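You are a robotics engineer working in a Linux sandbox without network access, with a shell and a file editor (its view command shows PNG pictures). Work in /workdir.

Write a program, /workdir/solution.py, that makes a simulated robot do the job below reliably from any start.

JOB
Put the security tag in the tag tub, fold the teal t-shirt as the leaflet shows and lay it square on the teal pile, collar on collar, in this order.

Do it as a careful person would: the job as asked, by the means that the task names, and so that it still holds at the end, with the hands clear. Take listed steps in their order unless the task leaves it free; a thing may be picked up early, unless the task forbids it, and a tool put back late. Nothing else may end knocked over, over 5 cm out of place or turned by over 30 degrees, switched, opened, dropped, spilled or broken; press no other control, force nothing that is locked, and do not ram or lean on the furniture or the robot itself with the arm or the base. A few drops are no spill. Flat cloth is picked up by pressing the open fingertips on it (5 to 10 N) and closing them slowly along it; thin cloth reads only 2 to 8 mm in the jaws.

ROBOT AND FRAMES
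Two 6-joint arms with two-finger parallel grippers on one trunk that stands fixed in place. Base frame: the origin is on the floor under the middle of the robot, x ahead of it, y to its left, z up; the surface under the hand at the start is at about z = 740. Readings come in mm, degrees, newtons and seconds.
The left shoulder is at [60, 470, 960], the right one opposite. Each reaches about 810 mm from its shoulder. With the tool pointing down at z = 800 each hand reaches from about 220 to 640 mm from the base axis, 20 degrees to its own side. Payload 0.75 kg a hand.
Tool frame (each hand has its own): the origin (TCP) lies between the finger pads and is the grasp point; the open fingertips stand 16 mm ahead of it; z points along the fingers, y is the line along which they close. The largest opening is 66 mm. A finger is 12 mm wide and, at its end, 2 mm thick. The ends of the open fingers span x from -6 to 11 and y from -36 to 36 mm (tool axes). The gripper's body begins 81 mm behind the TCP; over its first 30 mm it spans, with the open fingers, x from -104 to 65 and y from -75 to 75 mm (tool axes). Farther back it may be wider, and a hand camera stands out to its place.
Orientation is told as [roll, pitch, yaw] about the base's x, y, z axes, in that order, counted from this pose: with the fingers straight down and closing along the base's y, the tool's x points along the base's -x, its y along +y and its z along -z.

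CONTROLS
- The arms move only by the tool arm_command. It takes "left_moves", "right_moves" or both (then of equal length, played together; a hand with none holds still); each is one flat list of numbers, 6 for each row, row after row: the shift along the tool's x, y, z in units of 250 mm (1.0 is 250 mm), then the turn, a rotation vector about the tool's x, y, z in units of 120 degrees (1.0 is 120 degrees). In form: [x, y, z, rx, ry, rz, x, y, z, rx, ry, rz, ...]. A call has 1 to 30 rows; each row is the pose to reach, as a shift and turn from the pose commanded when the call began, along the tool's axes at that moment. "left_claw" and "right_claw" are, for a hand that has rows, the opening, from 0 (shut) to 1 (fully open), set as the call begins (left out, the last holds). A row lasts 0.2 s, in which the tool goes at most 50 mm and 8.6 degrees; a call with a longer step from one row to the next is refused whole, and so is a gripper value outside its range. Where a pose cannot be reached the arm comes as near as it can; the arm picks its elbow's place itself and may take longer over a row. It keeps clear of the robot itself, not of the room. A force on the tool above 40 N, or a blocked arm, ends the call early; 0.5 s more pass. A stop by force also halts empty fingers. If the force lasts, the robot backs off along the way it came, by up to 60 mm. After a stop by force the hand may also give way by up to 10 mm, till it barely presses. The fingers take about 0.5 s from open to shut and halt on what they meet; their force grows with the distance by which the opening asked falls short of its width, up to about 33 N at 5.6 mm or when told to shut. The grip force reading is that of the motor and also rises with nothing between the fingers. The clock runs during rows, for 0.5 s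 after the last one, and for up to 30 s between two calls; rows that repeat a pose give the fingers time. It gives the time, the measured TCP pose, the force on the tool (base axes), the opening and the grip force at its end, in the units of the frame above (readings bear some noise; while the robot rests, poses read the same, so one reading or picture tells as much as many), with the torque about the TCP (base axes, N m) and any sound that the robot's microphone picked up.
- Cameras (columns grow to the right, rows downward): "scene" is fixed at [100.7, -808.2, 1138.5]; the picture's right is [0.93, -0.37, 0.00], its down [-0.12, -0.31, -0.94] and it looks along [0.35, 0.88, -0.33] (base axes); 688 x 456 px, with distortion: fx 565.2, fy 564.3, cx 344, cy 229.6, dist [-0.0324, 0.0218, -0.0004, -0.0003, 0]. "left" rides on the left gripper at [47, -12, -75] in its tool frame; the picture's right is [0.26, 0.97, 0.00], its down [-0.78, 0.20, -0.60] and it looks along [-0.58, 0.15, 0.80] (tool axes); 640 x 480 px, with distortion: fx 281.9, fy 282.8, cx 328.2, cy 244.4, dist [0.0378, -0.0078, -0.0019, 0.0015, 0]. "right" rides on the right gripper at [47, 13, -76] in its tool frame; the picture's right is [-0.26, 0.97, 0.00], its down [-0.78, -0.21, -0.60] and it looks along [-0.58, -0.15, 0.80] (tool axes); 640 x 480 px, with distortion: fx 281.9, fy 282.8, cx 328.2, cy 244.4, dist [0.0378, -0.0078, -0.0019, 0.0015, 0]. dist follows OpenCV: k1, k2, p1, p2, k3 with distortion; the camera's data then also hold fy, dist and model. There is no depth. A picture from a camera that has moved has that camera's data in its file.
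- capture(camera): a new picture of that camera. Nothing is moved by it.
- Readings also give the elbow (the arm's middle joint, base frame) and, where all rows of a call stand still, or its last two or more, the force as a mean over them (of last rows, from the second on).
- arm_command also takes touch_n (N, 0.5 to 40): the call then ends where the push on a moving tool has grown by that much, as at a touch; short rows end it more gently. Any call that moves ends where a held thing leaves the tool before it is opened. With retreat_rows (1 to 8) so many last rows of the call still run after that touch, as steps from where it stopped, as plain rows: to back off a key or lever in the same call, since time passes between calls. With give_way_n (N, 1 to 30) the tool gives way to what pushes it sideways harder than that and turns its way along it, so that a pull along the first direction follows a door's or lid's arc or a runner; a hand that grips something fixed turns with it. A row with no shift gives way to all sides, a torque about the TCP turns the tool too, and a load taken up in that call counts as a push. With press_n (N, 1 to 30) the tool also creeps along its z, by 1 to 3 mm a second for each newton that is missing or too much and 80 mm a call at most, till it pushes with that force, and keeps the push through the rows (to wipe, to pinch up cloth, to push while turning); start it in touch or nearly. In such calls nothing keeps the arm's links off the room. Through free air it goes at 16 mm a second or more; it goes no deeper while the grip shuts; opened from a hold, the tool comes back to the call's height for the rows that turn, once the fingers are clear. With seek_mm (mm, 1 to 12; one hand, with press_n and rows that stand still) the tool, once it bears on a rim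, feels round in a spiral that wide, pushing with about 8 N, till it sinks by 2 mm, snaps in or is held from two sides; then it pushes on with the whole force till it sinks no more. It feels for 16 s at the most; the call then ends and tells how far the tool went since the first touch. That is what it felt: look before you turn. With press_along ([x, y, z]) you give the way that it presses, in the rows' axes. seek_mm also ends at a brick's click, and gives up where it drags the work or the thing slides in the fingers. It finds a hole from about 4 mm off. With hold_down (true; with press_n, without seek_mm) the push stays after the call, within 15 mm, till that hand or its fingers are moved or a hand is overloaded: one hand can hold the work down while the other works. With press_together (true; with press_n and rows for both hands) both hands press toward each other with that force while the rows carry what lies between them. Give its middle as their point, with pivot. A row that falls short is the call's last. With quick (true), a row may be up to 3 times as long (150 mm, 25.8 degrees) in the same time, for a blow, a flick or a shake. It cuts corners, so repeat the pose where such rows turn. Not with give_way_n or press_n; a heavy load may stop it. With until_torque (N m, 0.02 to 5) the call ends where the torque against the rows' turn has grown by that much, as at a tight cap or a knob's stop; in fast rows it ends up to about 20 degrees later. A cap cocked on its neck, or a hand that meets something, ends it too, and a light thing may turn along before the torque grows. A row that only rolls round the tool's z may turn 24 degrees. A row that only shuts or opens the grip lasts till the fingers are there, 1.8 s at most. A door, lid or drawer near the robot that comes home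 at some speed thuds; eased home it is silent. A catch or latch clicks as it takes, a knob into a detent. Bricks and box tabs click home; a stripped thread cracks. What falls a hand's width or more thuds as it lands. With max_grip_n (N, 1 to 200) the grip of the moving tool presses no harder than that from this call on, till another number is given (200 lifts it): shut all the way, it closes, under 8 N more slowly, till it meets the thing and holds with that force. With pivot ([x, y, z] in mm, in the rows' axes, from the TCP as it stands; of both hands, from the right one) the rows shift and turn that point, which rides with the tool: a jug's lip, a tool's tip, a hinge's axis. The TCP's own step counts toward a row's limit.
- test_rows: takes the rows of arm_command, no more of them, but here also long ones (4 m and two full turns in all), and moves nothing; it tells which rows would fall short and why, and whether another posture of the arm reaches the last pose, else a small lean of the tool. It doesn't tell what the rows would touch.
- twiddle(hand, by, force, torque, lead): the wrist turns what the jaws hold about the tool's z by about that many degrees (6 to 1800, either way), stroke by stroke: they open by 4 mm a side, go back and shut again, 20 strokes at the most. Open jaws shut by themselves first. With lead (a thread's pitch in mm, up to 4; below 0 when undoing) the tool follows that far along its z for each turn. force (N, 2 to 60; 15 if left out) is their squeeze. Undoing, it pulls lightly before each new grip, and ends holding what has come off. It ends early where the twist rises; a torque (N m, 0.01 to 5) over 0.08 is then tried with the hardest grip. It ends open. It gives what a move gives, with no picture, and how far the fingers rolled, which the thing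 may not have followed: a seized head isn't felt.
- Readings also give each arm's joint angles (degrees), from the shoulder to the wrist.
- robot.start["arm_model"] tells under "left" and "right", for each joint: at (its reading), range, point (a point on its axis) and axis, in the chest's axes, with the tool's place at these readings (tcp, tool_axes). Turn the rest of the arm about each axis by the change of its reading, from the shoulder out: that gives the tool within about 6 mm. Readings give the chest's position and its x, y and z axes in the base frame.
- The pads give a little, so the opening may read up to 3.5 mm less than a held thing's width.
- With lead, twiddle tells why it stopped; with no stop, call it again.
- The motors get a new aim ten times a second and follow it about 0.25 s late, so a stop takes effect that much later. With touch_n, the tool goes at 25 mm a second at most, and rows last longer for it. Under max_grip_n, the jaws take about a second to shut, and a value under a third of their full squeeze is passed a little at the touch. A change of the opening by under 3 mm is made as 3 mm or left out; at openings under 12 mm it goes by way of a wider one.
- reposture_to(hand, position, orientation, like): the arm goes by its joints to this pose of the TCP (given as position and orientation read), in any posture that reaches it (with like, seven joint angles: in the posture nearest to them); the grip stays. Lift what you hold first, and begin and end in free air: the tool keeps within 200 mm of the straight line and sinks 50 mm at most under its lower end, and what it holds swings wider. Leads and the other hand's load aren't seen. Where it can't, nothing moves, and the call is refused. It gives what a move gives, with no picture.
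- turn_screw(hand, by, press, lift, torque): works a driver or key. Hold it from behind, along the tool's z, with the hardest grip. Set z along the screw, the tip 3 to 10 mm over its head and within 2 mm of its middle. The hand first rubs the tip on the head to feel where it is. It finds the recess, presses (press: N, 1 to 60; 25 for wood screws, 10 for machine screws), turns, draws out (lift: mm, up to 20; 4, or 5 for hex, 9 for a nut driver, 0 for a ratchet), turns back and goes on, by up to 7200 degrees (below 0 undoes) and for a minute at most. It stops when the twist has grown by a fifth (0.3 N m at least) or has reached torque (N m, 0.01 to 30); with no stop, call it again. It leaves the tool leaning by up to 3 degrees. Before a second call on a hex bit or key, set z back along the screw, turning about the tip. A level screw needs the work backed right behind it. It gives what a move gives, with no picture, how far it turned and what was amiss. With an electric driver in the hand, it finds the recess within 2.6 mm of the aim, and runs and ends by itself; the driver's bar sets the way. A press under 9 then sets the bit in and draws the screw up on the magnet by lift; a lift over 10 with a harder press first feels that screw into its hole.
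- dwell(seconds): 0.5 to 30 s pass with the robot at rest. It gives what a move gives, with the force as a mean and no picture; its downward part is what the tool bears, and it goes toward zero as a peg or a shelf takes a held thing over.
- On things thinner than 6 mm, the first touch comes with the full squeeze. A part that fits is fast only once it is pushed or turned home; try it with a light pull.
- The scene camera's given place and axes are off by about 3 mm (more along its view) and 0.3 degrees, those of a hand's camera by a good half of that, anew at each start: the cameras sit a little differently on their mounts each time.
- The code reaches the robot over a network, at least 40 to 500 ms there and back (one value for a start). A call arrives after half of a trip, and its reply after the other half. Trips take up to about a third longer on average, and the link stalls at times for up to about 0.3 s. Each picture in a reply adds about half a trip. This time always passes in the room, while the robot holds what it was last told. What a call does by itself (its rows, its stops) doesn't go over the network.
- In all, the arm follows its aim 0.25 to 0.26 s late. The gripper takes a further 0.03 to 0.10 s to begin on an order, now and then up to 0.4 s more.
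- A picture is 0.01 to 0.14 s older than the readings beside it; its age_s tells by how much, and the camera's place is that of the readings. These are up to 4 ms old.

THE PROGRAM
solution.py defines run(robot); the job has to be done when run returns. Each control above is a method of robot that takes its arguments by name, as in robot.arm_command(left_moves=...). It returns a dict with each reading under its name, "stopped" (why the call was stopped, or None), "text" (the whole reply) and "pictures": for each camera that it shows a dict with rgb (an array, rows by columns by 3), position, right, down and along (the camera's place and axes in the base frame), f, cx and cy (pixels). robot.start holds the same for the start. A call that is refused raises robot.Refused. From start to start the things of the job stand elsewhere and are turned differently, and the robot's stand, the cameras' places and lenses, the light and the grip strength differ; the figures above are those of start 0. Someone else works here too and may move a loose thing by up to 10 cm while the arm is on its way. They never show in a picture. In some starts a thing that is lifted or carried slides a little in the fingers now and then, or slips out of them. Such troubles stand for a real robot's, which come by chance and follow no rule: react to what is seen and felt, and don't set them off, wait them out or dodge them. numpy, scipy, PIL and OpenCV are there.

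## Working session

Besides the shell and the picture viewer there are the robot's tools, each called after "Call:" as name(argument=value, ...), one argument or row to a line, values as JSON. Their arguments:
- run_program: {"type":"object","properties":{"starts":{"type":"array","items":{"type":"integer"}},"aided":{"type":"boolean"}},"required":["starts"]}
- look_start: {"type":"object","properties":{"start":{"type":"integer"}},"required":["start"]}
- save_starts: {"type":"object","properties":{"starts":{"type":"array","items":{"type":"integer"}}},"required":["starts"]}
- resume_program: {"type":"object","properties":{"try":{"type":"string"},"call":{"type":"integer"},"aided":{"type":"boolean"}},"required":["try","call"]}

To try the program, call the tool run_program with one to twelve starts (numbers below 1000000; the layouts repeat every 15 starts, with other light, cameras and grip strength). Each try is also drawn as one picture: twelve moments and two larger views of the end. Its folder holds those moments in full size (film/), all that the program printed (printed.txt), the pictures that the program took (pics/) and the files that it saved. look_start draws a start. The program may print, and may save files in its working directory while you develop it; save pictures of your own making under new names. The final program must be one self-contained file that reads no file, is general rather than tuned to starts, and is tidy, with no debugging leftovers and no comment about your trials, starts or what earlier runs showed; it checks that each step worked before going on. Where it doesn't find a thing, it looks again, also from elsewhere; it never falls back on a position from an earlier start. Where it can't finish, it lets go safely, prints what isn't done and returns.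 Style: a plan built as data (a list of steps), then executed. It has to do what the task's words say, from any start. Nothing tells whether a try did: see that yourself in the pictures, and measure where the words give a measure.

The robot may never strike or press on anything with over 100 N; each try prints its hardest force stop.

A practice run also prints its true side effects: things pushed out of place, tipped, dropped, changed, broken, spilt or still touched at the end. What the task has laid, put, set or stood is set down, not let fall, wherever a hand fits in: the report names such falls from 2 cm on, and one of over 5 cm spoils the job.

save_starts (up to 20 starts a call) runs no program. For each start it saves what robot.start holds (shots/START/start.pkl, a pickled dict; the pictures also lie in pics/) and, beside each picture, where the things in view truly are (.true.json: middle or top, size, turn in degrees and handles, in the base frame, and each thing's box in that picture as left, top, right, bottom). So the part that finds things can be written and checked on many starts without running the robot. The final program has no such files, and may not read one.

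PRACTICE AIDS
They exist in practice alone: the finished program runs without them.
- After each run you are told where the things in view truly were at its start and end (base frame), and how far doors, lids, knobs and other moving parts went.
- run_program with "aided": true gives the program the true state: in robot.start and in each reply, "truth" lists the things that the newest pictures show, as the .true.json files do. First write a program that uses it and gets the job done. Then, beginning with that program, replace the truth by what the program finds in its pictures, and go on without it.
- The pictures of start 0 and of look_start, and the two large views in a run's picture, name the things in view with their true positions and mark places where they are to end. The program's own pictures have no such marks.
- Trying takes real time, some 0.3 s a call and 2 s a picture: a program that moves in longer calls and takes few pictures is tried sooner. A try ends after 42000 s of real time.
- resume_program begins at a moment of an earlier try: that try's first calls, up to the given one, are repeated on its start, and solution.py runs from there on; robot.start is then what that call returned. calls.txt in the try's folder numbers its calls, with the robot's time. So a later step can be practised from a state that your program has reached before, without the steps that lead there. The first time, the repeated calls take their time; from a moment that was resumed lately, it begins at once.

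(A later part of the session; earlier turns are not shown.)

```bash
cd /workdir/dev && cat p7.py && cat p8.py && cat rb.sh f.sh b.sh && cat r15.py
```

```text
# ---------------------------------------------------------------- the pile
# The folded shirt keeps its shape only when both hands carry it, and the left one does not reach the pile.
# So the pile is slid toward the middle of the table to take the shirt, and then back to its place.

ASIDE = np.array([432.0, 168.0, 27.0])  # where the folded shirt waits beside the pile
CREEP = 0.4  # the share of the fingers' way along its side that a pushed pile follows

Jut = namedtuple("Jut", "far toward point")


def arc(start, goal, share):
    """A pose on the arc that leads from one pose to another."""
    turn = goal[2] - start[2]
    chord = about_z((share - 1) * turn / 2)[:2, :2] @ (goal - start)[:2]
    return np.r_[start[:2] + chord * share * np.sinc(share * turn / 360) / np.sinc(turn / 360), start[2] + share * turn]


def course(start, goal):
    """The way from one pose to another: along the pile's length, and across it."""
    return within(goal, [start[0], start[1], (start[2] + goal[2]) / 2])


def find_pile(cell, views):
    mask = footprint([cell.pile.pose, cell.pile.pose if cell.home is None else cell.home], 260)
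    if not cell.laid:
        mask *= 1 - footprint(cell.folded.outline, 12)
    pile = find(views, "teal", PILE_WITH_SHIRT if cell.laid else PILE, 790, range(-48, 61, 6), mask, least=0.25)
    require(pile, "the pile is not to be seen")
    fit([pile], views, limits=(30, 20, 12, 8, 5))
    note('   pile', pile.pose, pile.support, piles())  #DEV
    cell.pile = pile


def see_pile(cell):
    y = cell.pile.pose[1]
    cell.views = cell.look_from({"left": way((380, 230), 1050, -45), "right": way((290, y + 30), 1100, 0)})
    cell.views += cell.look_from({"right": way((400, y - 130), 1100, 50)}) + cell.look("scene")
    find_pile(cell, cell.views)


def draw_aside(cell):
    see_pile(cell)
    spots = {"left": (48, -45), "right": (-88, 50)}
    drag(cell, spots, cell.folded.pose, ASIDE, TABLE + 8, 107, 24, {"left": 30})
    cell.folded = cell.folded._replace(pose=ASIDE)


def see_packet_aside(cell):
    views = cell.look_from({"left": way((300, 170), 1090, 0), "right": way((330, -130), 1090, 20)})
    measure_packet(cell, views)
    pose = cell.folded.pose
    require(distance(pose, ASIDE) < 35 and abs(pose[2] - ASIDE[2]) < 14, "the folded shirt has not come along")
    find_pile(cell, views + cell.views[1:])


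def meeting_place(cell):
    """A pose for the pile that both hands reach well, and that it gets to clear of the other things."""
    free = sightings(cell.overview + cell.views, ["table"], TABLE) + footprint(cell.pile.points(), 30, solid=True)
    room = clearance(closed(free, 5) > footprint(cell.tub.points(), solid=True))
    ends = np.vstack([np.linspace((x, -94), (x, 94), 9) for x in (-115, 115)])
    start = cell.pile.pose

    def worth(goal):
        swept = np.array([placed(ends, arc(start, goal, share)) for share in np.linspace(0.1, 1, 19)])
        gap = pick(room, (swept - MAP_CORNER) / CELL).min()
        stretch = distance(placed((122, 60), goal), cell.arms["left"].shoulder)
        worth.last = gap, stretch, course(start, goal)  #DEV
        return (min(gap, 35) - 0.3 * max(stretch - 630, 0) - 0.02 * course(start, goal)[0] ** 2
                - 0.2 * abs(goal[2] - 22) - 0.5 * max(420 - goal[0], 0))

    goal = max((np.array([x, -95.0, turn]) for x in range(400, 520, 5) for turn in range(3, 43, 3)), key=worth)
    note('   meet', start, goal, worth(goal), worth.last)  #DEV
    return goal


def push_pile(cell, side, goal, lean):
    """Pushes the pile along an arc with the backs of two open fingers, as far as the hand reaches."""
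    hands, arm, start = cell.hands, cell.arms[side], cell.pile.pose
    along, across = course(start, goal)
    slide = np.clip(along / CREEP - along, -60, 60)
    behind = -np.sign(across)
    # A pile turns about a point that is the nearer, the farther off its middle it is pushed.
    lever = np.clip(7000 * np.radians(goal[2] - start[2]) / across, -35, 35) - 12

    def pusher(share, gap=0.0, up=0.0):
        pose = arc(start, goal, share)
        toward = pose[2] - 90 * behind
        spot = placed((lever + slide * (share - 0.5), behind * (97 + gap)), pose)
        point = way(spot, TABLE + 8 - 4 * share + up, toward)
        if side == "left":
            point = arm.within_reach(arm.leaning(point, toward, lean), toward)
        else:
            point = arm.within_reach(point + np.r_[0, 0, 0, 0, lean * heading(toward)])
        return {side: raised(point, 36 * abs(np.sin(np.radians(point[4:] @ heading(pose[2])))))}

    def reached(share):
        return distance(placed((lever, behind * 97), arc(start, goal, share)), arm.shoulder) < 700

    end = max(filter(reached, np.linspace(0, 1, 41)), default=0.0)
    require(end > 0, f"the {side} hand does not reach the pile")
    hands.go(pusher(0, 30, 170), opening=OPENING)
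    hands.go(pusher(0, 30, 25))
    hands.settle([side])
    cell.pile.values = np.array(arc(start, goal, end))
    hands.go(pusher(0, 18), *map(pusher, np.linspace(0, end, 9)), step=16)
    peek(cell, 'pushed', 'scene'); note(piles(), cell.pile.pose, lever, slide)  #DEV
    hands.go(pusher(end, 25, 8), pusher(end, 40, 170))


def fetch_pile(cell):
    if cell.home is None:
        cell.home = cell.pile.pose.copy()
    push_pile(cell, "right", meeting_place(cell), 20)


def see_both(cell):
    views = cell.look_from({"left": way((300, 130), 1090, 0), "right": way((330, -130), 1090, 20)})
    find_pile(cell, views + cell.look("scene"))
    tag('ov met')  #DEV
    measure_packet(cell, views)
    require(cell.pile.pose[1] > -135, "the pile has not come along")


def lay_on_pile(cell):
    """Hangs the folded shirt from its fold and lays it down on the pile, collar first."""
    hands, (start, length, widths, _) = cell.hands, cell.folded
    opening, tilt = 52 + 6 * cell.retries, 15
    goal = np.r_[placed((0, 3), cell.pile.pose), cell.pile.pose[2]]
    half, hang = widths[0] / 2 - 30, PILE_LENGTH - 0.66 * opening + 4
    fold, top = -length / 2, PILE_TOP + hang + 35
    end = 0.66 * opening - PILE_LENGTH / 2 - 1

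    def stop(pose, ahead, z):
        inward = (16, 21) if pose is start else (24, 15)
        return {side: cell.arms[side].within_reach(way(
            placed((ahead, sign * half), pose), z, pose[2] - 90,
            tilt * heading(pose[2]) + lean * heading(pose[2] - 90 * sign)))
            for side, sign, lean in zip(SIDES, (1, -1), inward)}

    grips = stop(start, fold - 4 + opening / 2, TABLE + 5 + opening / 2 * np.sin(np.radians(tilt)))
    hands.go(above(grips, 150))
    pinch(cell, grips, opening, 20)
    hands.go(stop(start, fold + 50, 810), stop(start, -fold - 85, TABLE + length - 50), stop(start, -fold - 80, top),
             step=22, eased=True)
    hands.go(stop(goal, 122, top), step=20, eased=True)
    hands.settle(SIDES)
    hands.stay(SIDES, 4)
    peek(cell, 'over pile', 'scene')  #DEV
    cell.laid = True
    hands.go(stop(goal, 122, PILE_TOP + hang + 12), stop(goal, 92, PILE_TOP + hang - 15),
             stop(goal, end + 50, PILE_TOP + 80), stop(goal, end, PILE_TOP + 24), step=16, eased=True)
    hands.stay(SIDES, opening=40)
    hands.go(stop(goal, end - 30, PILE_TOP + 24), stop(goal, end - 55, PILE_TOP + 28),
             stop(goal, end - 55, PILE_TOP + 120), step=18)


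def look_down_on_pile(cell):
    pose = cell.pile.pose
    cell.hands.go({"left": way((330, 190), 1090, -20), "right": way(placed((-85, 35), pose), 1100, pose[2], (-6, 0))},
                  opening=OPENING)
    cell.views = cell.look("right")
    peek(cell, 'ov laid')  #DEV
    cell.folded = cell.folded._replace(outline=silhouette(cell.views, PILE_TOP + 13))
    note('   overhang', jut(cell), area(cell.views, "orange", placed(rounded_box(140, 100, 8, [(828, 0)]), pose)))  #DEV


def jut(cell):
    """Where the shirt juts out farthest over the pile, in the pile's frame."""
    points = within(cell.folded.outline, cell.pile.pose)
    return max(Jut((points @ heading(toward)).max() - size / 2, toward, farthest(points, toward))
               for toward, size in zip((0, 90, 180, 270), 2 * (PILE_LENGTH, PILE_WIDTH)))


def see_shirt_on_pile(cell):
    require(cell.laid, "the shirt is not on the pile")
    look_down_on_pile(cell)
    require(jut(cell).far < 60, "the shirt hangs off the pile")


def square_up(cell):
    """Draws in the edge that juts out most, with the fingertips on top of the shirt."""
    pose = cell.pile.pose
    for allowed in K('allowed', (7, 8, 10, 12)):
        far, toward, point = jut(cell)
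        if far < allowed:
            return
        spot = np.clip(point - K('inside', 60) * heading(toward), (-70, -55), (65, 55))
        goal = pose - np.r_[(far + K('more', 4)) * heading(pose[2] + toward), 0]
        drag(cell, {"right": spot}, pose, goal, PILE_TOP + K('up', 17), toward + 90, 30, {})
        look_down_on_pile(cell)


def see_shirt_square(cell):
    require(jut(cell).far < 15, f"the shirt juts out {jut(cell).far:.0f} mm over the pile")


def return_pile(cell):
    """The left hand pushes as far as it reaches; the right one then has room to go on."""
    if cell.home is None:
        return
    if cell.pile.pose[1] > -150:
        cell.hands.go({"right": way((400, -400), 1050, 0)})
        push_pile(cell, "left", cell.home, 35)
        cell.hands.go({"left": way((350, 250), 1000, -40)})
        see_pile(cell)
    if abs(course(cell.pile.pose, cell.home)[1]) > 15:
        push_pile(cell, "right", cell.home - np.r_[8 * heading(cell.home[2] + 90), 0], 24)


def see_pile_home(cell):
    if cell.home is not None:
        see_pile(cell)
        cell.look_from({'right': way(placed((-85, 35), cell.pile.pose), 1100, cell.pile.pose[2], (-6, 0))}); peek(cell, 'ov end', 'scene')  #DEV
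        require(distance(cell.pile.pose, cell.home) < 35 and abs(cell.pile.pose[2] - cell.home[2]) < 20,
                "the pile is not back in its place")


# ---------------------------------------------------------------- the plan

# check looks whether act has worked; again looks whether it can be tried once more.
Step = namedtuple("Step", "name act check again tries", defaults=(None, 3))

PLAN = [
    Step("find the shirt, the pile and the tub", survey, see_things, tries=2),
    Step("put the security tag in the tub", move_tag, see_tag_in_tub, tries=7),
    Step("draw the shirt in front of the robot", draw_in, see_shirt_in_front),
    Step("spread it face down and fold its near side in", spread, see_half_folded, see_shirt_in_front),
    Step("set it straight", straighten, see_half_folded, tries=1),
    Step("fold its far side and sleeve in", fold_far_side, see_strip, see_half_folded),
    Step("fold hem and collar together, face up", halve, see_packet, see_strip),
    Step("draw the folded shirt aside", draw_aside, see_packet_aside, see_packet),
    Step("slide the pile within reach of both hands", fetch_pile, see_both, see_pile),
    Step("lay the shirt on the pile", lay_on_pile, see_shirt_on_pile, see_both),
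    Step("stroke it square", square_up, see_shirt_square, tries=1),
]
# This is done also when the plan breaks off.
TIDY_UP = [
    Step("slide the pile back to its place", return_pile, see_pile_home, see_pile),
]


def let_go(cell):
    """Lowers what the hands hold, opens them and lifts them clear."""
    hands = cell.hands
    for arm in cell.arms.values():
        arm.aim = arm.waypoint(hands.reading)
    low = {side: hands.aim(side) for side in SIDES if hands.holds(side)}
    for point in low.values():
        over_things = any(distance(point, thing.pose) < 190 for thing in (cell.pile, cell.tub))
        point[2] = min(point[2], PILE_TOP + 30 if over_things else TABLE + 25)
    if low:
        hands.go(low, step=20)
        hands.stay(low, opening=34)
    hands.go({side: raised(hands.aim(side), max(0, 930 - hands.aim(side)[2])) for side in SIDES}, step=25)


def works(cell, name, action):
    """Runs an action; if it runs into trouble, says so and lets go."""
    try:
        if action:
            action(cell)
        return True
    except (Trouble, cell.robot.Refused, ValueError, cv2.error) as trouble:
        print(f"{name}: {trouble}")
        note('TROUBLE', name, trouble)  #DEV
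        if action is not let_go:
            works(cell, "let go", let_go)
        return False


def perform(cell, step):
    for cell.retries in range(step.tries):
        note('STEP', step.name, cell.retries)  #DEV
        if cell.retries and not works(cell, step.name, step.again):
            break
        works(cell, step.name, step.act)
        if works(cell, step.name, step.check):
            return True
    return False


def run(robot):
    cell = Cell(robot)
    robot.hands = cell.hands  #DEV
    undone = list(PLAN)
    while undone and perform(cell, undone[0]):
        undone.pop(0)
    undone += [step for step in TIDY_UP if not perform(cell, step)]
    works(cell, "let go", let_go)
    print("Not done: " + "; ".join(step.name for step in undone) + "." if undone else "Done.")
#!/bin/sh
cd /workdir/dev; (cat st.py r0.py $1.py; echo "KNOBS.update($2)") > e15.py; ./b.sh e15
#!/bin/sh
cd /workdir/dev; cat p[0-8].py | grep -v '#DEV$' > final.py; cp final.py ../solution.py
#!/bin/sh
cd /workdir/dev; cat p0.py k.py p[1-9].py spy.py $1.py > ../solution.py
def trial(cell):
    peek(cell, 'x', 'scene', 'right')
    pose = np.array(piles()[-1], float); cell.pile.values = pose.copy()
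    cell.folded = Folded(pose, 229, 0, None); cell.laid = True
    see_shirt_on_pile(cell); square_up(cell)
```

```bash
cd /workdir/dev && cat p0.py p1.py p2.py p3.py | grep -v '#DEV$'
```

```text
"""Puts the security tag in its tub, folds the teal t-shirt and lays it on the teal pile."""
from collections import namedtuple

import cv2
import numpy as np
from scipy.linalg import block_diag

SIDES = ("left", "right")
TABLE = 740.0


class Trouble(Exception):
    """A step did not work."""


def require(condition, complaint):
    if not condition:
        raise Trouble(complaint)


# ---------------------------------------------------------------- geometry

def rotation(vector):
    """Matrix of a rotation vector given in degrees."""
    return cv2.Rodrigues(np.radians(np.asarray(vector, float)))[0]


def rotation_vector(matrix):
    return np.degrees(cv2.Rodrigues(matrix)[0].ravel())


def about_y(angle):
    return rotation([0, angle, 0])


def about_z(angle):
    return rotation([0, 0, angle])


def heading(angle):
    return np.array([np.cos(np.radians(angle)), np.sin(np.radians(angle))])


def bearing(vector):
    return np.degrees(np.arctan2(vector[1], vector[0]))


def wrap(angle, middle=0.0, period=360.0):
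    """The equivalent of an angle that is nearest to middle."""
    return (angle - middle + period / 2) % period - period / 2 + middle


def placed(points, pose):
    """Points of a thing's own frame, with the thing at pose (x, y, turn)."""
    points = np.array(points, float)
    points[..., :2] = points[..., :2] @ about_z(pose[2])[:2, :2].T + pose[:2]
    return points


def within(points, pose):
    """Points of the table, in the frame of a thing at pose."""
    return (np.asarray(points)[..., :2] - pose[:2]) @ about_z(pose[2])[:2, :2]


def distance(a, b):
    return np.linalg.norm(np.asarray(a)[..., :2] - np.asarray(b)[:2], axis=-1)


# ---------------------------------------------------------------- arms

DOWN = np.diag([-1.0, 1.0, -1.0])
UPPER_ARM, FOREARM, HAND, FINGERTIP, OPENING = 305.9, 300.0, 200.0, 16.0, 66.0
JOINT_FRICTION = np.array([0.2, 0.5, 0.5, 0.1, 0.15, 0.27])  # degrees that each joint trails by


def way(xy, z, yaw, lean=(0.0, 0.0)):
    """A waypoint: fingertips, yaw, and the degrees that the fingers lean toward x and y."""
    return np.array([xy[0], xy[1], z, yaw, lean[0], lean[1]], float)


def raised(point, by):
    return point + [0, 0, by, 0, 0, 0]


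def above(stop, by):
    return {side: raised(point, by) for side, point in stop.items()}


class Arm:
    """Kinematics of one arm, and what has been learnt about its errors."""

    def __init__(self, side, reading):
        self.side = side
        self.shoulder = np.array([60.0, 470.0 if side == "left" else -470.0, 960.0])
        self.offsets = np.zeros(6)  # true joint angles less those read
        self.play = np.zeros(6)  # from -1 to 1: the way that each joint last moved
        self.trim = np.zeros(6)  # shift and turn added to every command
        self.command = self.read(reading)
        self.aim = self.waypoint(reading)
        self.angles = self.joints(*self.command)

    def read(self, reading):
        roll, pitch, yaw = reading[self.side + "_orientation"]
        axes = about_z(yaw) @ about_y(pitch) @ rotation([roll, 0, 0]) @ DOWN
        return np.array(reading[self.side + "_position"], float), axes

    def joints(self, position, axes):
        wrist = position - HAND * axes[:, 2] - self.shoulder
        span = np.linalg.norm(wrist)
        slope = np.arctan2(np.hypot(*wrist[:2]), wrist[2])
        corner = [np.arccos(min(1.0, (a * a + span * span - b * b) / (2 * a * span)))
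                  for a, b in ((UPPER_ARM, FOREARM), (FOREARM, UPPER_ARM))]
        upper, fore = np.degrees([slope - corner[0], slope + corner[1]])
        m = (about_z(bearing(wrist)) @ about_y(fore)).T @ axes
        return np.array([bearing(wrist), upper, fore - upper, bearing(m[:2, 2]),
                         np.degrees(np.arccos(np.clip(m[2, 2], -1, 1))), bearing([-m[2, 0], m[2, 1]])])

    def pose(self, q):
        upper = about_z(q[0]) @ about_y(q[1])
        fore = upper @ about_y(q[2])
        axes = fore @ about_z(q[3]) @ about_y(q[4]) @ about_z(q[5])
        return self.shoulder + UPPER_ARM * upper[:, 2] + FOREARM * fore[:, 2] + HAND * axes[:, 2], axes

    def waypoint(self, reading):
        """Where the fingertips truly are."""
        position, axes = self.pose(self.joints(*self.read(reading)) + self.offsets)
        fingers = axes[:, 2]
        lean = heading(bearing(fingers)) * np.degrees(np.arccos(np.clip(-fingers[2], -1, 1)))
        upright = rotation([-lean[1], lean[0], 0]) @ axes
        tip = position + FINGERTIP * fingers
        yaw = wrap(bearing(-upright[:2, 0]), bearing(tip - self.shoulder))
        return way(tip, tip[2], yaw, lean)

    def angles_at(self, point):
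        """Joint readings that put the fingertips at a waypoint."""
        axes = rotation([point[5], -point[4], 0]) @ about_z(point[3]) @ DOWN
        return self.joints(point[:3] - FINGERTIP * axes[:, 2], axes) - self.offsets

    def offsets_prior(self):
        """Inverse covariance of the offsets: they turn the hand by degrees, yet shift it by little."""
        q = self.angles_at(way((400, self.shoulder[1] / 2), TABLE + 40, 0))
        shifts = np.array([self.pose(q + change)[0] - self.pose(q)[0] for change in np.eye(6)])
        return np.diag(np.array([1.0, 0.7, 0.7, 2.5, 2.0, 2.5]) ** -2) + shifts @ shifts.T / 2.5 ** 2

    def reaches(self, point):
        q = self.angles_at(point)
        return q[1] < 78 and q[2] > 24 and q[4] < 122

    def within_reach(self, point, direction=None):
        """The waypoint with the least lean added, outward if not told, that the arm needs."""
        if self.reaches(point):
            return point
        if direction is None:
            direction = bearing(point[:3] - self.shoulder)
        lean = np.r_[0, 0, 0, 0, heading(direction)]
        enough = next((t for t in range(6, 61, 6) if self.reaches(point + t * lean)), None)
        if enough is None:
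            raise Trouble(f"the {self.side} hand cannot reach {point[:3].round()}")
        for step in (3.0, 1.5, 0.75, 0.4):
            if self.reaches(point + (enough - step) * lean):
                enough -= step
        return point + enough * lean

    def leaning(self, point, direction, wanted):
        """The waypoint leaning toward a bearing by as much of wanted as keeps the wrist from straightening."""
        step = np.r_[0, 0, 0, 0, heading(direction)]
        for _ in range(int(wanted)):
            q = self.angles_at(point + step)
            if q[4] < 22 or abs(q[3]) > 80 or abs(q[5]) > 165:
                break
            point = point + step
        return point

    def lead(self, point):
        """The pose to command next so that the arm, for all its friction, gets to a waypoint."""
        q = self.angles_at(self.within_reach(point))
        self.play = np.clip(self.play + (q - self.angles) / 0.15, -1, 1)
        self.angles, self.aim = q, point
        position, axes = self.pose(q + JOINT_FRICTION * self.play)
        return position + self.trim[:3], rotation(self.trim[3:]) @ axes

    def rows(self, poses):
        """The poses as rows of one call."""
        position, axes = self.command
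        return [float(value) for p, a in poses
                for value in np.r_[axes.T @ (p - position) / 250, rotation_vector(axes.T @ a) / 120]]

    def miss(self, reading):
        """Shift and turn from where the hand rests to where it should."""
        (position, axes), (wanted, wanted_axes) = self.read(reading), self.pose(self.angles)
        return np.r_[wanted - position, rotation_vector(wanted_axes @ axes.T)]

    def resume(self, reading):
        """Takes the place where a call left the hand as the one that was commanded."""
        self.angles = self.joints(*self.read(reading))
        self.command = self.lead(self.waypoint(reading))


class Hands:
    """Moves both arms through waypoints."""

    def __init__(self, robot):
        self.robot = robot
        self.reading = dict(robot.start)
        self.arms = {side: Arm(side, robot.start) for side in SIDES}

    def aim(self, side):
        return self.arms[side].aim.copy()

    def width(self, side):
        return self.reading[side + "_grip_width"]

    def holds(self, side):
        return self.width(side) > 0.8 and self.reading[side + "_finger_force"] > 8

    def upward_force(self, side):
        return self.reading[side + "_ft_force"][2]

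    def send(self, paths, opening=None, **options):
        for side, poses in paths.items():
            options[side + "_moves"] = self.arms[side].rows(poses)
            if opening is not None:
                options[side + "_claw"] = (opening[side] if isinstance(opening, dict) else opening) / OPENING
        reply = self.robot.arm_command(**options)
        self.reading.update(reply)
        for side, poses in paths.items():
            self.arms[side].command = poses[-1]
        cut_short = reply["stopped"] or ("out of reach" in reply["text"] and "a pose is out of reach")
        if cut_short:
            for side in paths:
                self.arms[side].resume(reply)
            raise Trouble(f"a move ended early: {cut_short}")

    def follow(self, routes, step=42.0, eased=False, **options):
        """Plays routes of equally many waypoints together, in rows of at most step mm.

        Eased, the hands take a second to start and to stop, so that hanging cloth does not swing.
        """
        legs = np.array([[self.arms[side].aim, *points] for side, points in routes.items()])
        change = np.diff(legs, axis=1)
        cuts = np.maximum(np.linalg.norm(change[..., :3], axis=2) / (2 if eased else 5),
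                          np.linalg.norm(change[..., 3:], axis=2)).max(axis=0)
        fine = [legs[:, leg] + share * change[:, leg]
                for leg, count in enumerate(cuts) for share in np.linspace(0, 1, int(count) + 2)[1:]]
        poses = [[self.arms[side].lead(point) for side, point in zip(routes, points)] for points in fine]
        rows = [[self.arms[side].command for side in routes]]
        for done, (now, after) in enumerate(zip(poses, poses[1:])):
            limit = min(step, np.sqrt(0.8 * step * min(done, len(poses) - done))) if eased else step
            if any(np.linalg.norm(p - q) > limit or np.linalg.norm(rotation_vector(a.T @ b)) > 8
                   for (p, a), (q, b) in zip(rows[-1], after)):
                rows.append(now)
        rows.append(poses[-1])
        for first in range(1, len(rows), 30):
            self.send(dict(zip(routes, zip(*rows[first:first + 30]))), **options)

    def go(self, *stops, **options):
        """Moves through stops, each of which gives a waypoint for the same hands."""
        self.follow({side: [stop[side] for stop in stops] for side in stops[0]}, **options)

    def stay(self, sides, rows=1, **options):
        self.send({side: [self.arms[side].command] * rows for side in sides}, **options)

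    def settle(self, sides):
        """In free air: adds what the hands miss their aims by to the commands that follow."""
        for side in sides:
            self.arms[side].trim += self.arms[side].miss(self.reading)


# ---------------------------------------------------------------- seeing

class View:
    """One picture, sorted into the colours of the table and of the things on it."""

    def __init__(self, picture, mount, arm=None, reading=None):
        self.mount, self.arm = mount, arm
        self.position = np.array(picture["position"], float)
        self.axes = np.array([picture["right"], picture["down"], picture["along"]], float).T
        self.matrix = np.array([[picture["f"], 0, picture["cx"]], [0, picture["fy"], picture["cy"]], [0, 0, 1]])
        self.distortion = np.array(picture["dist"], float)
        self.angles = arm.joints(*arm.read(reading)) if arm else None
        self.found = {}
        image = np.log(cv2.GaussianBlur(picture["rgb"].astype(np.float32), (0, 0), 0.8) + 6)
        red, green, blue = np.moveaxis(image, 2, 0)
        brown = (red - green > 0.08) & (red - green < 0.45) & (green - blue > 0) & (green - blue < 0.45) & (red > 4.5)
        brown &= np.abs(red - 2 * green + blue) < 0.2
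        red, green, blue = np.moveaxis(image - (np.median(image[brown], axis=0) if brown.any() else 0), 2, 0)
        cool, yellow = (green + blue) / 2 - red, green - blue
        self.levels = {"teal": cool, "yellow": yellow, "white": cool}
        masks = {"table": (np.abs(cool) < 0.16) & (np.abs(yellow) < 0.17) & (green > -0.75),
                 "teal": (cool > 0.6) & (yellow < 0) & (yellow > -0.5) & (green > -0.8),
                 "yellow": (yellow > 0.35) & (green - red > -0.15) & (green - red < 0.25) & (green > -0.6),
                 "white": (cool > 0.19) & (cool < 0.6) & (yellow < -0.08) & (green > -0.5),
                 "pale": (cool > 0.15) & (cool < 0.6) & (green > 0.15),
                 "orange": (cool < -0.1) & (red > 0)}
        masks["white"] &= cv2.dilate(masks["teal"].astype(np.uint8), np.ones((5, 5))) == 0  # blurred edges of cloth
        self.masks = {name: cv2.morphologyEx(mask.astype(np.uint8), cv2.MORPH_OPEN, np.ones((3, 3)))
                      for name, mask in masks.items()}

    def frame(self):
        """The camera's place and axes, corrected by the calibration."""
        position, axes = self.position + self.axes @ self.mount[:3], self.axes @ rotation(self.mount[3:])
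        if self.arm is None:
            return position, axes
        (read, read_axes), (true, true_axes) = self.arm.pose(self.angles), self.arm.pose(self.angles + self.arm.offsets)
        turn = true_axes @ read_axes.T
        return true + turn @ (position - read), turn @ axes

    def sample(self, name, points):
        """A colour's mask at points of the room; 0 outside the picture."""
        position, axes = self.frame()
        x, y, z = np.moveaxis((points - position) @ axes, -1, 0)
        x, y = x / np.maximum(z, 1), y / np.maximum(z, 1)
        square = np.minimum(x * x + y * y, 3)
        k1, k2, p1, p2, _ = self.distortion
        scale = 1 + k1 * square + k2 * square ** 2
        column = self.matrix[0, 0] * (x * scale + 2 * p1 * x * y + p2 * (square + 2 * x * x)) + self.matrix[0, 2]
        row = self.matrix[1, 1] * (y * scale + 2 * p2 * x * y + p1 * (square + 2 * y * y)) + self.matrix[1, 2]
        return pick(self.masks[name], np.stack([column, row], -1)).astype(np.float32)

    def edges(self, colour):
        """Where a colour borders on what it lies on: rays (x/z, y/z) and outward directions."""
        if colour not in self.found:
            mask, level = self.masks[colour], self.levels[colour]
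            contours = cv2.findContours(mask, cv2.RETR_LIST, cv2.CHAIN_APPROX_NONE)[0]
            spots = np.vstack([c[::4, 0] for c in contours if len(c) > 16] + [[[0, 0]]])
            soft = cv2.GaussianBlur(mask.astype(np.float32), (0, 0), 2.0)
            slope = np.dstack([cv2.Sobel(soft, cv2.CV_32F, 1, 0), cv2.Sobel(soft, cv2.CV_32F, 0, 1)])
            outward = -slope[spots[:, 1], spots[:, 0]]
            outward /= np.linalg.norm(outward, axis=1, keepdims=True) + 1e-9
< truncated lines 330-352 >
...base.shape)
        self.values = np.r_[pose, np.zeros(len(play))]
        self.spread = np.r_[60.0, 60.0, 25.0, [spread for _, spread in play]]
        self.support = 0.0

    @property
    def pose(self):
        return self.values[:3]

    def own_points(self):
        return self.base + np.tensordot(self.values[3:], self.modes, 1)

    def points(self):
        return placed(self.own_points(), self.pose)

    def match(self, view, limit):
        """Pairs a view's edges with sides of the silhouette: rays, ends of the sides, and noise."""
        position, axes = view.frame()
        seen = (self.points() - position) @ axes
        ahead = np.flatnonzero(seen[:, 2] > 15)
        flat = seen[:, :2] / np.maximum(seen[:, 2:], 15)
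        if self.solid and len(ahead) > 2:
            first = ahead[cv2.convexHull(flat[ahead].astype(np.float32), clockwise=True, returnPoints=False).ravel()]
            second = np.roll(first, -1)
        else:
            first = ahead[np.isin((ahead + 1) % len(seen), ahead)]
            second = (first + 1) % len(seen)
        rays, outward = view.edges(self.colour)
        if not len(first) or not len(rays):
            return rays[:0], first[:0], second[:0], np.zeros(0)
        side = flat[second] - flat[first]
        length = np.linalg.norm(side, axis=1) + 1e-9
        to = rays[:, None] - flat[first]
        share = np.clip((to * side).sum(axis=2) / length ** 2, 0, 1)
        depth = 1 / ((1 - share) / seen[first, 2] + share / seen[second, 2])
        gap = np.linalg.norm(to - share[..., None] * side, axis=2) * depth
        gap[outward @ (side[:, ::-1] * [-1, 1]).T < 0.7 * length] = np.inf
        index, nearest = np.arange(len(rays)), gap.argmin(axis=1)
        keep = gap[index, nearest] < limit
        noise = np.hypot(0.7 / view.matrix[0, 0], 1.5 / depth[index, nearest])
        return rays[keep], first[nearest][keep], second[nearest][keep], noise[keep]


def fit(shapes, views, calibration=(), limits=(45, 30, 20, 12, 8, 6, 5)):
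    """Fits shapes, and the given calibration values, to the edges in the views.

    calibration lists (array, inverse covariance about zero); the arrays are changed in place.
    """
    blocks = [(shape.values, np.diag(shape.spread ** -2)) for shape in shapes] + list(calibration)
    prior = block_diag(*[matrix for _, matrix in blocks])
    expected = np.concatenate([np.r_[shape.pose, np.zeros(len(shape.modes))] for shape in shapes]
                              + [np.zeros(len(array)) for array, _ in calibration])

    def errors(pairs):
        frames = {view: view.frame() for view in views}
        points = {shape: shape.points() for shape in shapes}
        found = []
        for (shape, view), (rays, first, second, noise) in pairs.items():
            seen = (points[shape] - frames[view][0]) @ frames[view][1]
            plane = np.cross(seen[first], seen[second])
            found.append(((plane[:, :2] * rays).sum(axis=1) + plane[:, 2]) / np.hypot(*plane[:, :2].T) / noise)
        return np.concatenate(found)

    for limit in limits:
        pairs = {(shape, view): shape.match(view, limit) for shape in shapes for view in views}
        error, slopes = errors(pairs), []
        for array, _ in blocks:
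            for k in range(len(array)):
                array[k] += 0.01
                slopes.append((errors(pairs) - error) / 0.01)
                array[k] -= 0.01
        slopes, now, change = np.array(slopes).T, np.concatenate([a for a, _ in blocks]), np.zeros(len(prior))
        for _ in range(4):
            weighted = slopes.T * 0.15 / ((limit / 5) ** 2 + (error + slopes @ change) ** 2)
            change = np.linalg.solve(weighted @ slopes + prior, prior @ (expected - now) - weighted @ error)
        for array, _ in blocks:
            array += change[:len(array)]
            change = change[len(array):]
    for shape in shapes:
        shape.support = sum(len(shape.match(view, limits[-1])[0]) for view in views)


CELL = 4.0
MAP_CORNER = np.array([120.0, -760.0])
MAP = np.stack(np.meshgrid(np.arange(120, 860, CELL), np.arange(-760, 760, CELL)), -1)


def sightings(views, colours, z, cells=MAP):
    """A map of the table at height z: how many of the views show one of the colours."""
    points = np.dstack([cells, np.full(cells.shape[:2], z)])
    return sum((view.sample(colour, points) for view in views for colour in colours), np.zeros(cells.shape[:2]))


def evidence(views, colour, z):
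    """A map that is near 1 where the views show a colour, and near -1 where they show something else."""
    present, absent = sightings(views, [colour], z), sightings(views, {"table", "teal", "yellow"} - {colour}, z)
    return (present - absent) / (present + absent + 0.5)


def closed(chart, gap):
    """The cells of a map that are set, with gaps narrower than so many cells filled in."""
    return cv2.morphologyEx((chart > 0).astype(np.uint8), cv2.MORPH_CLOSE, np.ones((gap, gap)))


def clearance(chart):
    """How far each cell of a map is from the nearest one that is not set, in mm."""
    return cv2.distanceTransform(chart.astype(np.uint8), cv2.DIST_L2, 5) * CELL


def footprint(points, margin=0.0, corner=MAP_CORNER, size=MAP.shape[:2], solid=False):
    """The cells of a map that an outline covers."""
    cells = np.zeros(size, np.uint8)
    outline = np.round((np.asarray(points)[:, :2] - corner) / CELL * 16).astype(np.int32)
    outline = cv2.convexHull(outline) if solid else outline
    cv2.fillPoly(cells, [outline], 1, shift=4)
    if margin:
        cv2.polylines(cells, [outline], True, 1, int(2 * margin / CELL), shift=4)
    return cells.astype(np.float32)


def search(chart, points, turns, solid, where):
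    """The pose at which an outline best fits a map, and how well the part in view fits: 1 at best."""
    half = int(distance(points, (0, 0)).max() / CELL) + 9

    def mean(image, cells):
        return cv2.filter2D(image, -1, cells / cells.sum(), borderType=cv2.BORDER_CONSTANT)

    best = -np.inf, None, None, None
    for turn in turns:
        inner, near, outer = (footprint(placed(points, [0, 0, turn]), margin, -half * CELL, (2 * half + 1,) * 2, solid)
                              for margin in (0, 10, 26))
        inside, around = mean(chart, inner), -mean(chart, outer - near)
        _, score, _, (column, row) = cv2.minMaxLoc(where * (inside + around + np.minimum(inside, around)))
        if score > best[0]:
            best = score, (row, column), turn, (inner, outer - near)
    _, spot, turn, parts = best
    quality = [sign * mean(chart, part)[spot] / (mean(np.abs(chart), part)[spot] + 0.03)
               for sign, part in zip((1, -1), parts)]
    return np.r_[MAP[spot], turn], min(quality)


def rounded_box(length, width, radius, levels):
    """Points on a box with round corners; levels lists (z, inset)."""
    return np.array([[*(np.sign(heading(corner + 45)) * (np.array([length, width]) / 2 - radius - inset)
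                        + radius * heading(corner + turn)), z]
                     for z, inset in levels for corner in (0, 90, 180, 270) for turn in (0, 45, 90)])


def find(views, colour, points, z, turns, mask=1.0, where=1.0, solid=True, least=0.5):
    """The shape of a thing that the views show, or None. Maps tell what counts (mask) and where its middle may be."""
    pose, quality = search(evidence(views, colour, z) * mask, points, turns, solid, where)
    return Shape(colour, points, pose, solid) if quality > least else None


def area(views, colour, points):
    """How much of a colour the best of the views shows inside a flat outline, in square mm."""
    return max((sightings([view], [colour], points[0, 2]) * footprint(points)).sum() for view in views) * CELL ** 2


FINE_MAP = np.stack(np.meshgrid(np.arange(140, 780, CELL / 2), np.arange(-640, 700, CELL / 2)), -1)


def silhouette(views, z, other=None):
    """The outline of the largest teal patch at height z, leaving out what another shape covers."""
    votes = -sightings(views, ["table"], z, FINE_MAP)
    for view in views:
        teal = sightings([view], ["teal"], z, FINE_MAP)
        if other is not None:
            eye, corners = view.frame()[0], other.points()
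            shadow = eye[:2] + (corners[:, :2] - eye[:2]) * (eye[2] - z) / (eye[2] - corners[:, 2:])
            teal *= 1 - footprint((shadow - FINE_MAP[0, 0]) * 2, 24, 0, FINE_MAP.shape[:2], True)
        votes += teal
    cells = closed(cv2.GaussianBlur(votes, (0, 0), 1.0) - 0.3, 5)
    contours = cv2.findContours(cells, cv2.RETR_EXTERNAL, cv2.CHAIN_APPROX_NONE)[0]
    require(contours, "the shirt is not in view")
    return FINE_MAP[0, 0] + CELL / 2 * max(contours, key=cv2.contourArea)[:, 0]


def farthest(points, direction):
    reach = points @ heading(direction)
    return points[reach > reach.max() - 2].mean(axis=0)


def extent(points, axis, sign, low, high):
    """How far an outline reaches one way along an axis, between two values of the other axis."""
    lanes = [sign * points[np.abs(points[:, 1 - axis] - lane) <= 2, axis] for lane in np.arange(low, high, 4.0)]
    ends = [lane.max() for lane in lanes if len(lane)]
    require(ends, "a part of the shirt is not where it should be")
    return np.median(ends)


def oblong(outline, turn):
    """Pose, length, and widths at the back and the front of a roughly oblong outline."""
    for _ in range(3):
        points = within(outline, [0, 0, turn])
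        low, high = np.percentile(points, [3, 97], axis=0)
        middle, half = (low + high) / 2, (high - low) / 2
        front, back = (extent(points - middle, 0, sign, -0.7 * half[1], 0.7 * half[1]) for sign in (1, -1))
        left, right = np.array([[extent(points - middle, 1, sign, start, start + half[0] / 2)
                                 for start in (-0.8 * half[0], 0.2 * half[0])] for sign in (1, -1)])
        centre = (left - right) / 2
        place = placed(middle + [(front - back) / 2, centre.mean()], [0, 0, turn])
        turn += bearing([half[0], centre[1] - centre[0]])
    return np.r_[place, turn], front + back, left + right


# ---------------------------------------------------------------- the things

# The shirt's own frame: x toward the collar, the origin midway between the tips of the sleeves.
# It comes face up, with the hem thrown slantwise over the chest.
RUMPLED = [(-87, 204, 742), (-73, 167, 742), (-125, 168, 743), (-180, 169, 744), (-248, 213, 746), (-276, 171, 750),
           (-232, 88, 750), (-190, 6, 750), (-146, -80, 750), (-101, -163, 749), (-76, -167, 742), (-87, -204, 742),
           (1, -262, 742), (37, -207, 742), (68, -151, 742), (109, -52, 742), (100, -35, 742), (95, 0, 742),
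           (100, 35, 742), (109, 52, 742), (68, 151, 742), (37, 207, 742), (1, 262, 742)]
RUMPLED_HEM, RUMPLED_TOP = RUMPLED[1:8], RUMPLED[14:]
HEM_CORNER, SHOULDER = (-248, 213), (83, 115)  # where it is first picked up
# Face down: the side that lies open, and the whole outline with the other side folded in.
OPEN_SIDE = [(100, -35, 742), (95, 0, 742), (100, 35, 742), (109, 52, 742), (68, 151, 742), (37, 207, 742),
             (1, 262, 742), (-87, 204, 742), (-74, 167, 742), (-200, 168, 742), (-335, 168, 742), (-335, 40, 742)]
HALF_FOLDED = OPEN_SIDE + [(-335, -92, 746), (100, -70, 746), (109, -52, 742)]
PILE = np.array([(x, side * y, z) for side in (1, -1) for x, y, z in [
    (-117, 0, 746), (-114, 62, 746), (-106, 83, 746), (20, 91, 746), (90, 93, 746), (112, 53, 746),
    (-111, 0, 795), (-108, 60, 795), (-102, 84, 795), (20, 92, 795), (87, 90, 795), (98, 53, 795)]], float)
PILE_WITH_SHIRT = np.vstack([PILE, rounded_box(220, 186, 12, [(818, 0)])])
PILE_TOP, PILE_LENGTH, PILE_WIDTH = 802.0, 229.0, 189.0
TUB = rounded_box(131, 81, 8, [(741, 3), (780, 0)])
TAG = np.vstack([rounded_box(60, 22, 6, [(741, 0), (750, 0)]),
                 rounded_box(24, 24, 11, [(752, 0), (763, 4)]) + [18, 0, 0]])

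Folded = namedtuple("Folded", "pose length widths outline")


class Cell:
    """The robot, and what it knows of the table."""

    def __init__(self, robot):
        self.robot = robot
        self.hands = Hands(robot)
        self.arms = self.hands.arms
        self.mounts = {camera: np.zeros(6) for camera in (*SIDES, "scene")}
        self.overview = self.take_in(robot.start)  # the views of the whole table
        self.views = []  # the views that the next step goes by
        self.shirt = self.folded = self.pile = self.tub = None
        self.bare_spots = []  # where the tag was sought in vain
        self.home = None  # where the pile belongs, once it has been moved
        self.laid = False  # whether the shirt has been put on the pile
        self.retries = 0  # of the step in hand

    def take_in(self, reply):
        return [View(picture, self.mounts[camera], self.arms.get(camera), self.hands.reading)
                for camera, picture in reply["pictures"].items()]

    def look(self, *cameras):
        return [view for camera in cameras for view in self.take_in(self.robot.capture(camera=camera))]

    def look_from(self, posts):
        """Pictures from the hands at posts, which are shifted a little when a step is tried again."""
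        shift = np.array([25, 25 * (-1) ** self.retries, 0, 0, 0, 0]) * bool(self.retries)
        self.hands.go({side: post + shift for side, post in posts.items()}, opening=OPENING)
        return self.look(*posts)

    def calibration(self):
        mount = np.diag(np.array([1.5, 1.5, 1.5, 0.15, 0.15, 0.15]) ** -2)
        return ([(arm.offsets, arm.offsets_prior()) for arm in self.arms.values()]
                + [(values, mount if camera in SIDES else mount / 3) for camera, values in self.mounts.items()])

    def off_pile(self):
        return 1 - footprint(self.pile.points(), 40, solid=True)


LOOKOUTS = [{"left": way((260, 200), 1115, 0), "right": way((260, -260), 1115, 0)},
            {"left": way((400, 330), 1100, -80), "right": way((400, -330), 1100, 80)},
            {"left": way((400, 200), 1080, 40), "right": way((400, -200), 1080, -40)},
            {"left": way((280, 430), 1080, 0, (-12, 0)), "right": way((280, -60), 1080, 0, (-12, 0))}]


def survey(cell):
    for posts in LOOKOUTS[2:] if cell.retries else LOOKOUTS[:2]:
        cell.overview += cell.look_from(posts)


def see_things(cell):
    """Finds shirt, pile and tub, and with them the errors of the arms and cameras."""
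    views = cell.overview
    cell.shirt = find(views, "teal", RUMPLED, 744, range(-180, 180, 5), solid=False)
    require(cell.shirt, "the shirt is not to be seen")
    fit([cell.shirt], views, cell.calibration(), (70, 50, 35, 25, 15, 10))
    cell.pile = find(views, "teal", PILE, 780, range(-45, 46, 6), 1 - footprint(cell.shirt.points(), 20))
    require(cell.pile, "the pile is not to be seen")
    cell.tub = find(views, "yellow", TUB, 760, range(-90, 90, 10))
    require(cell.tub, "the tub is not to be seen")
    fit([cell.shirt, cell.pile, cell.tub], views, cell.calibration(), (25, 15, 10, 7, 5))
```

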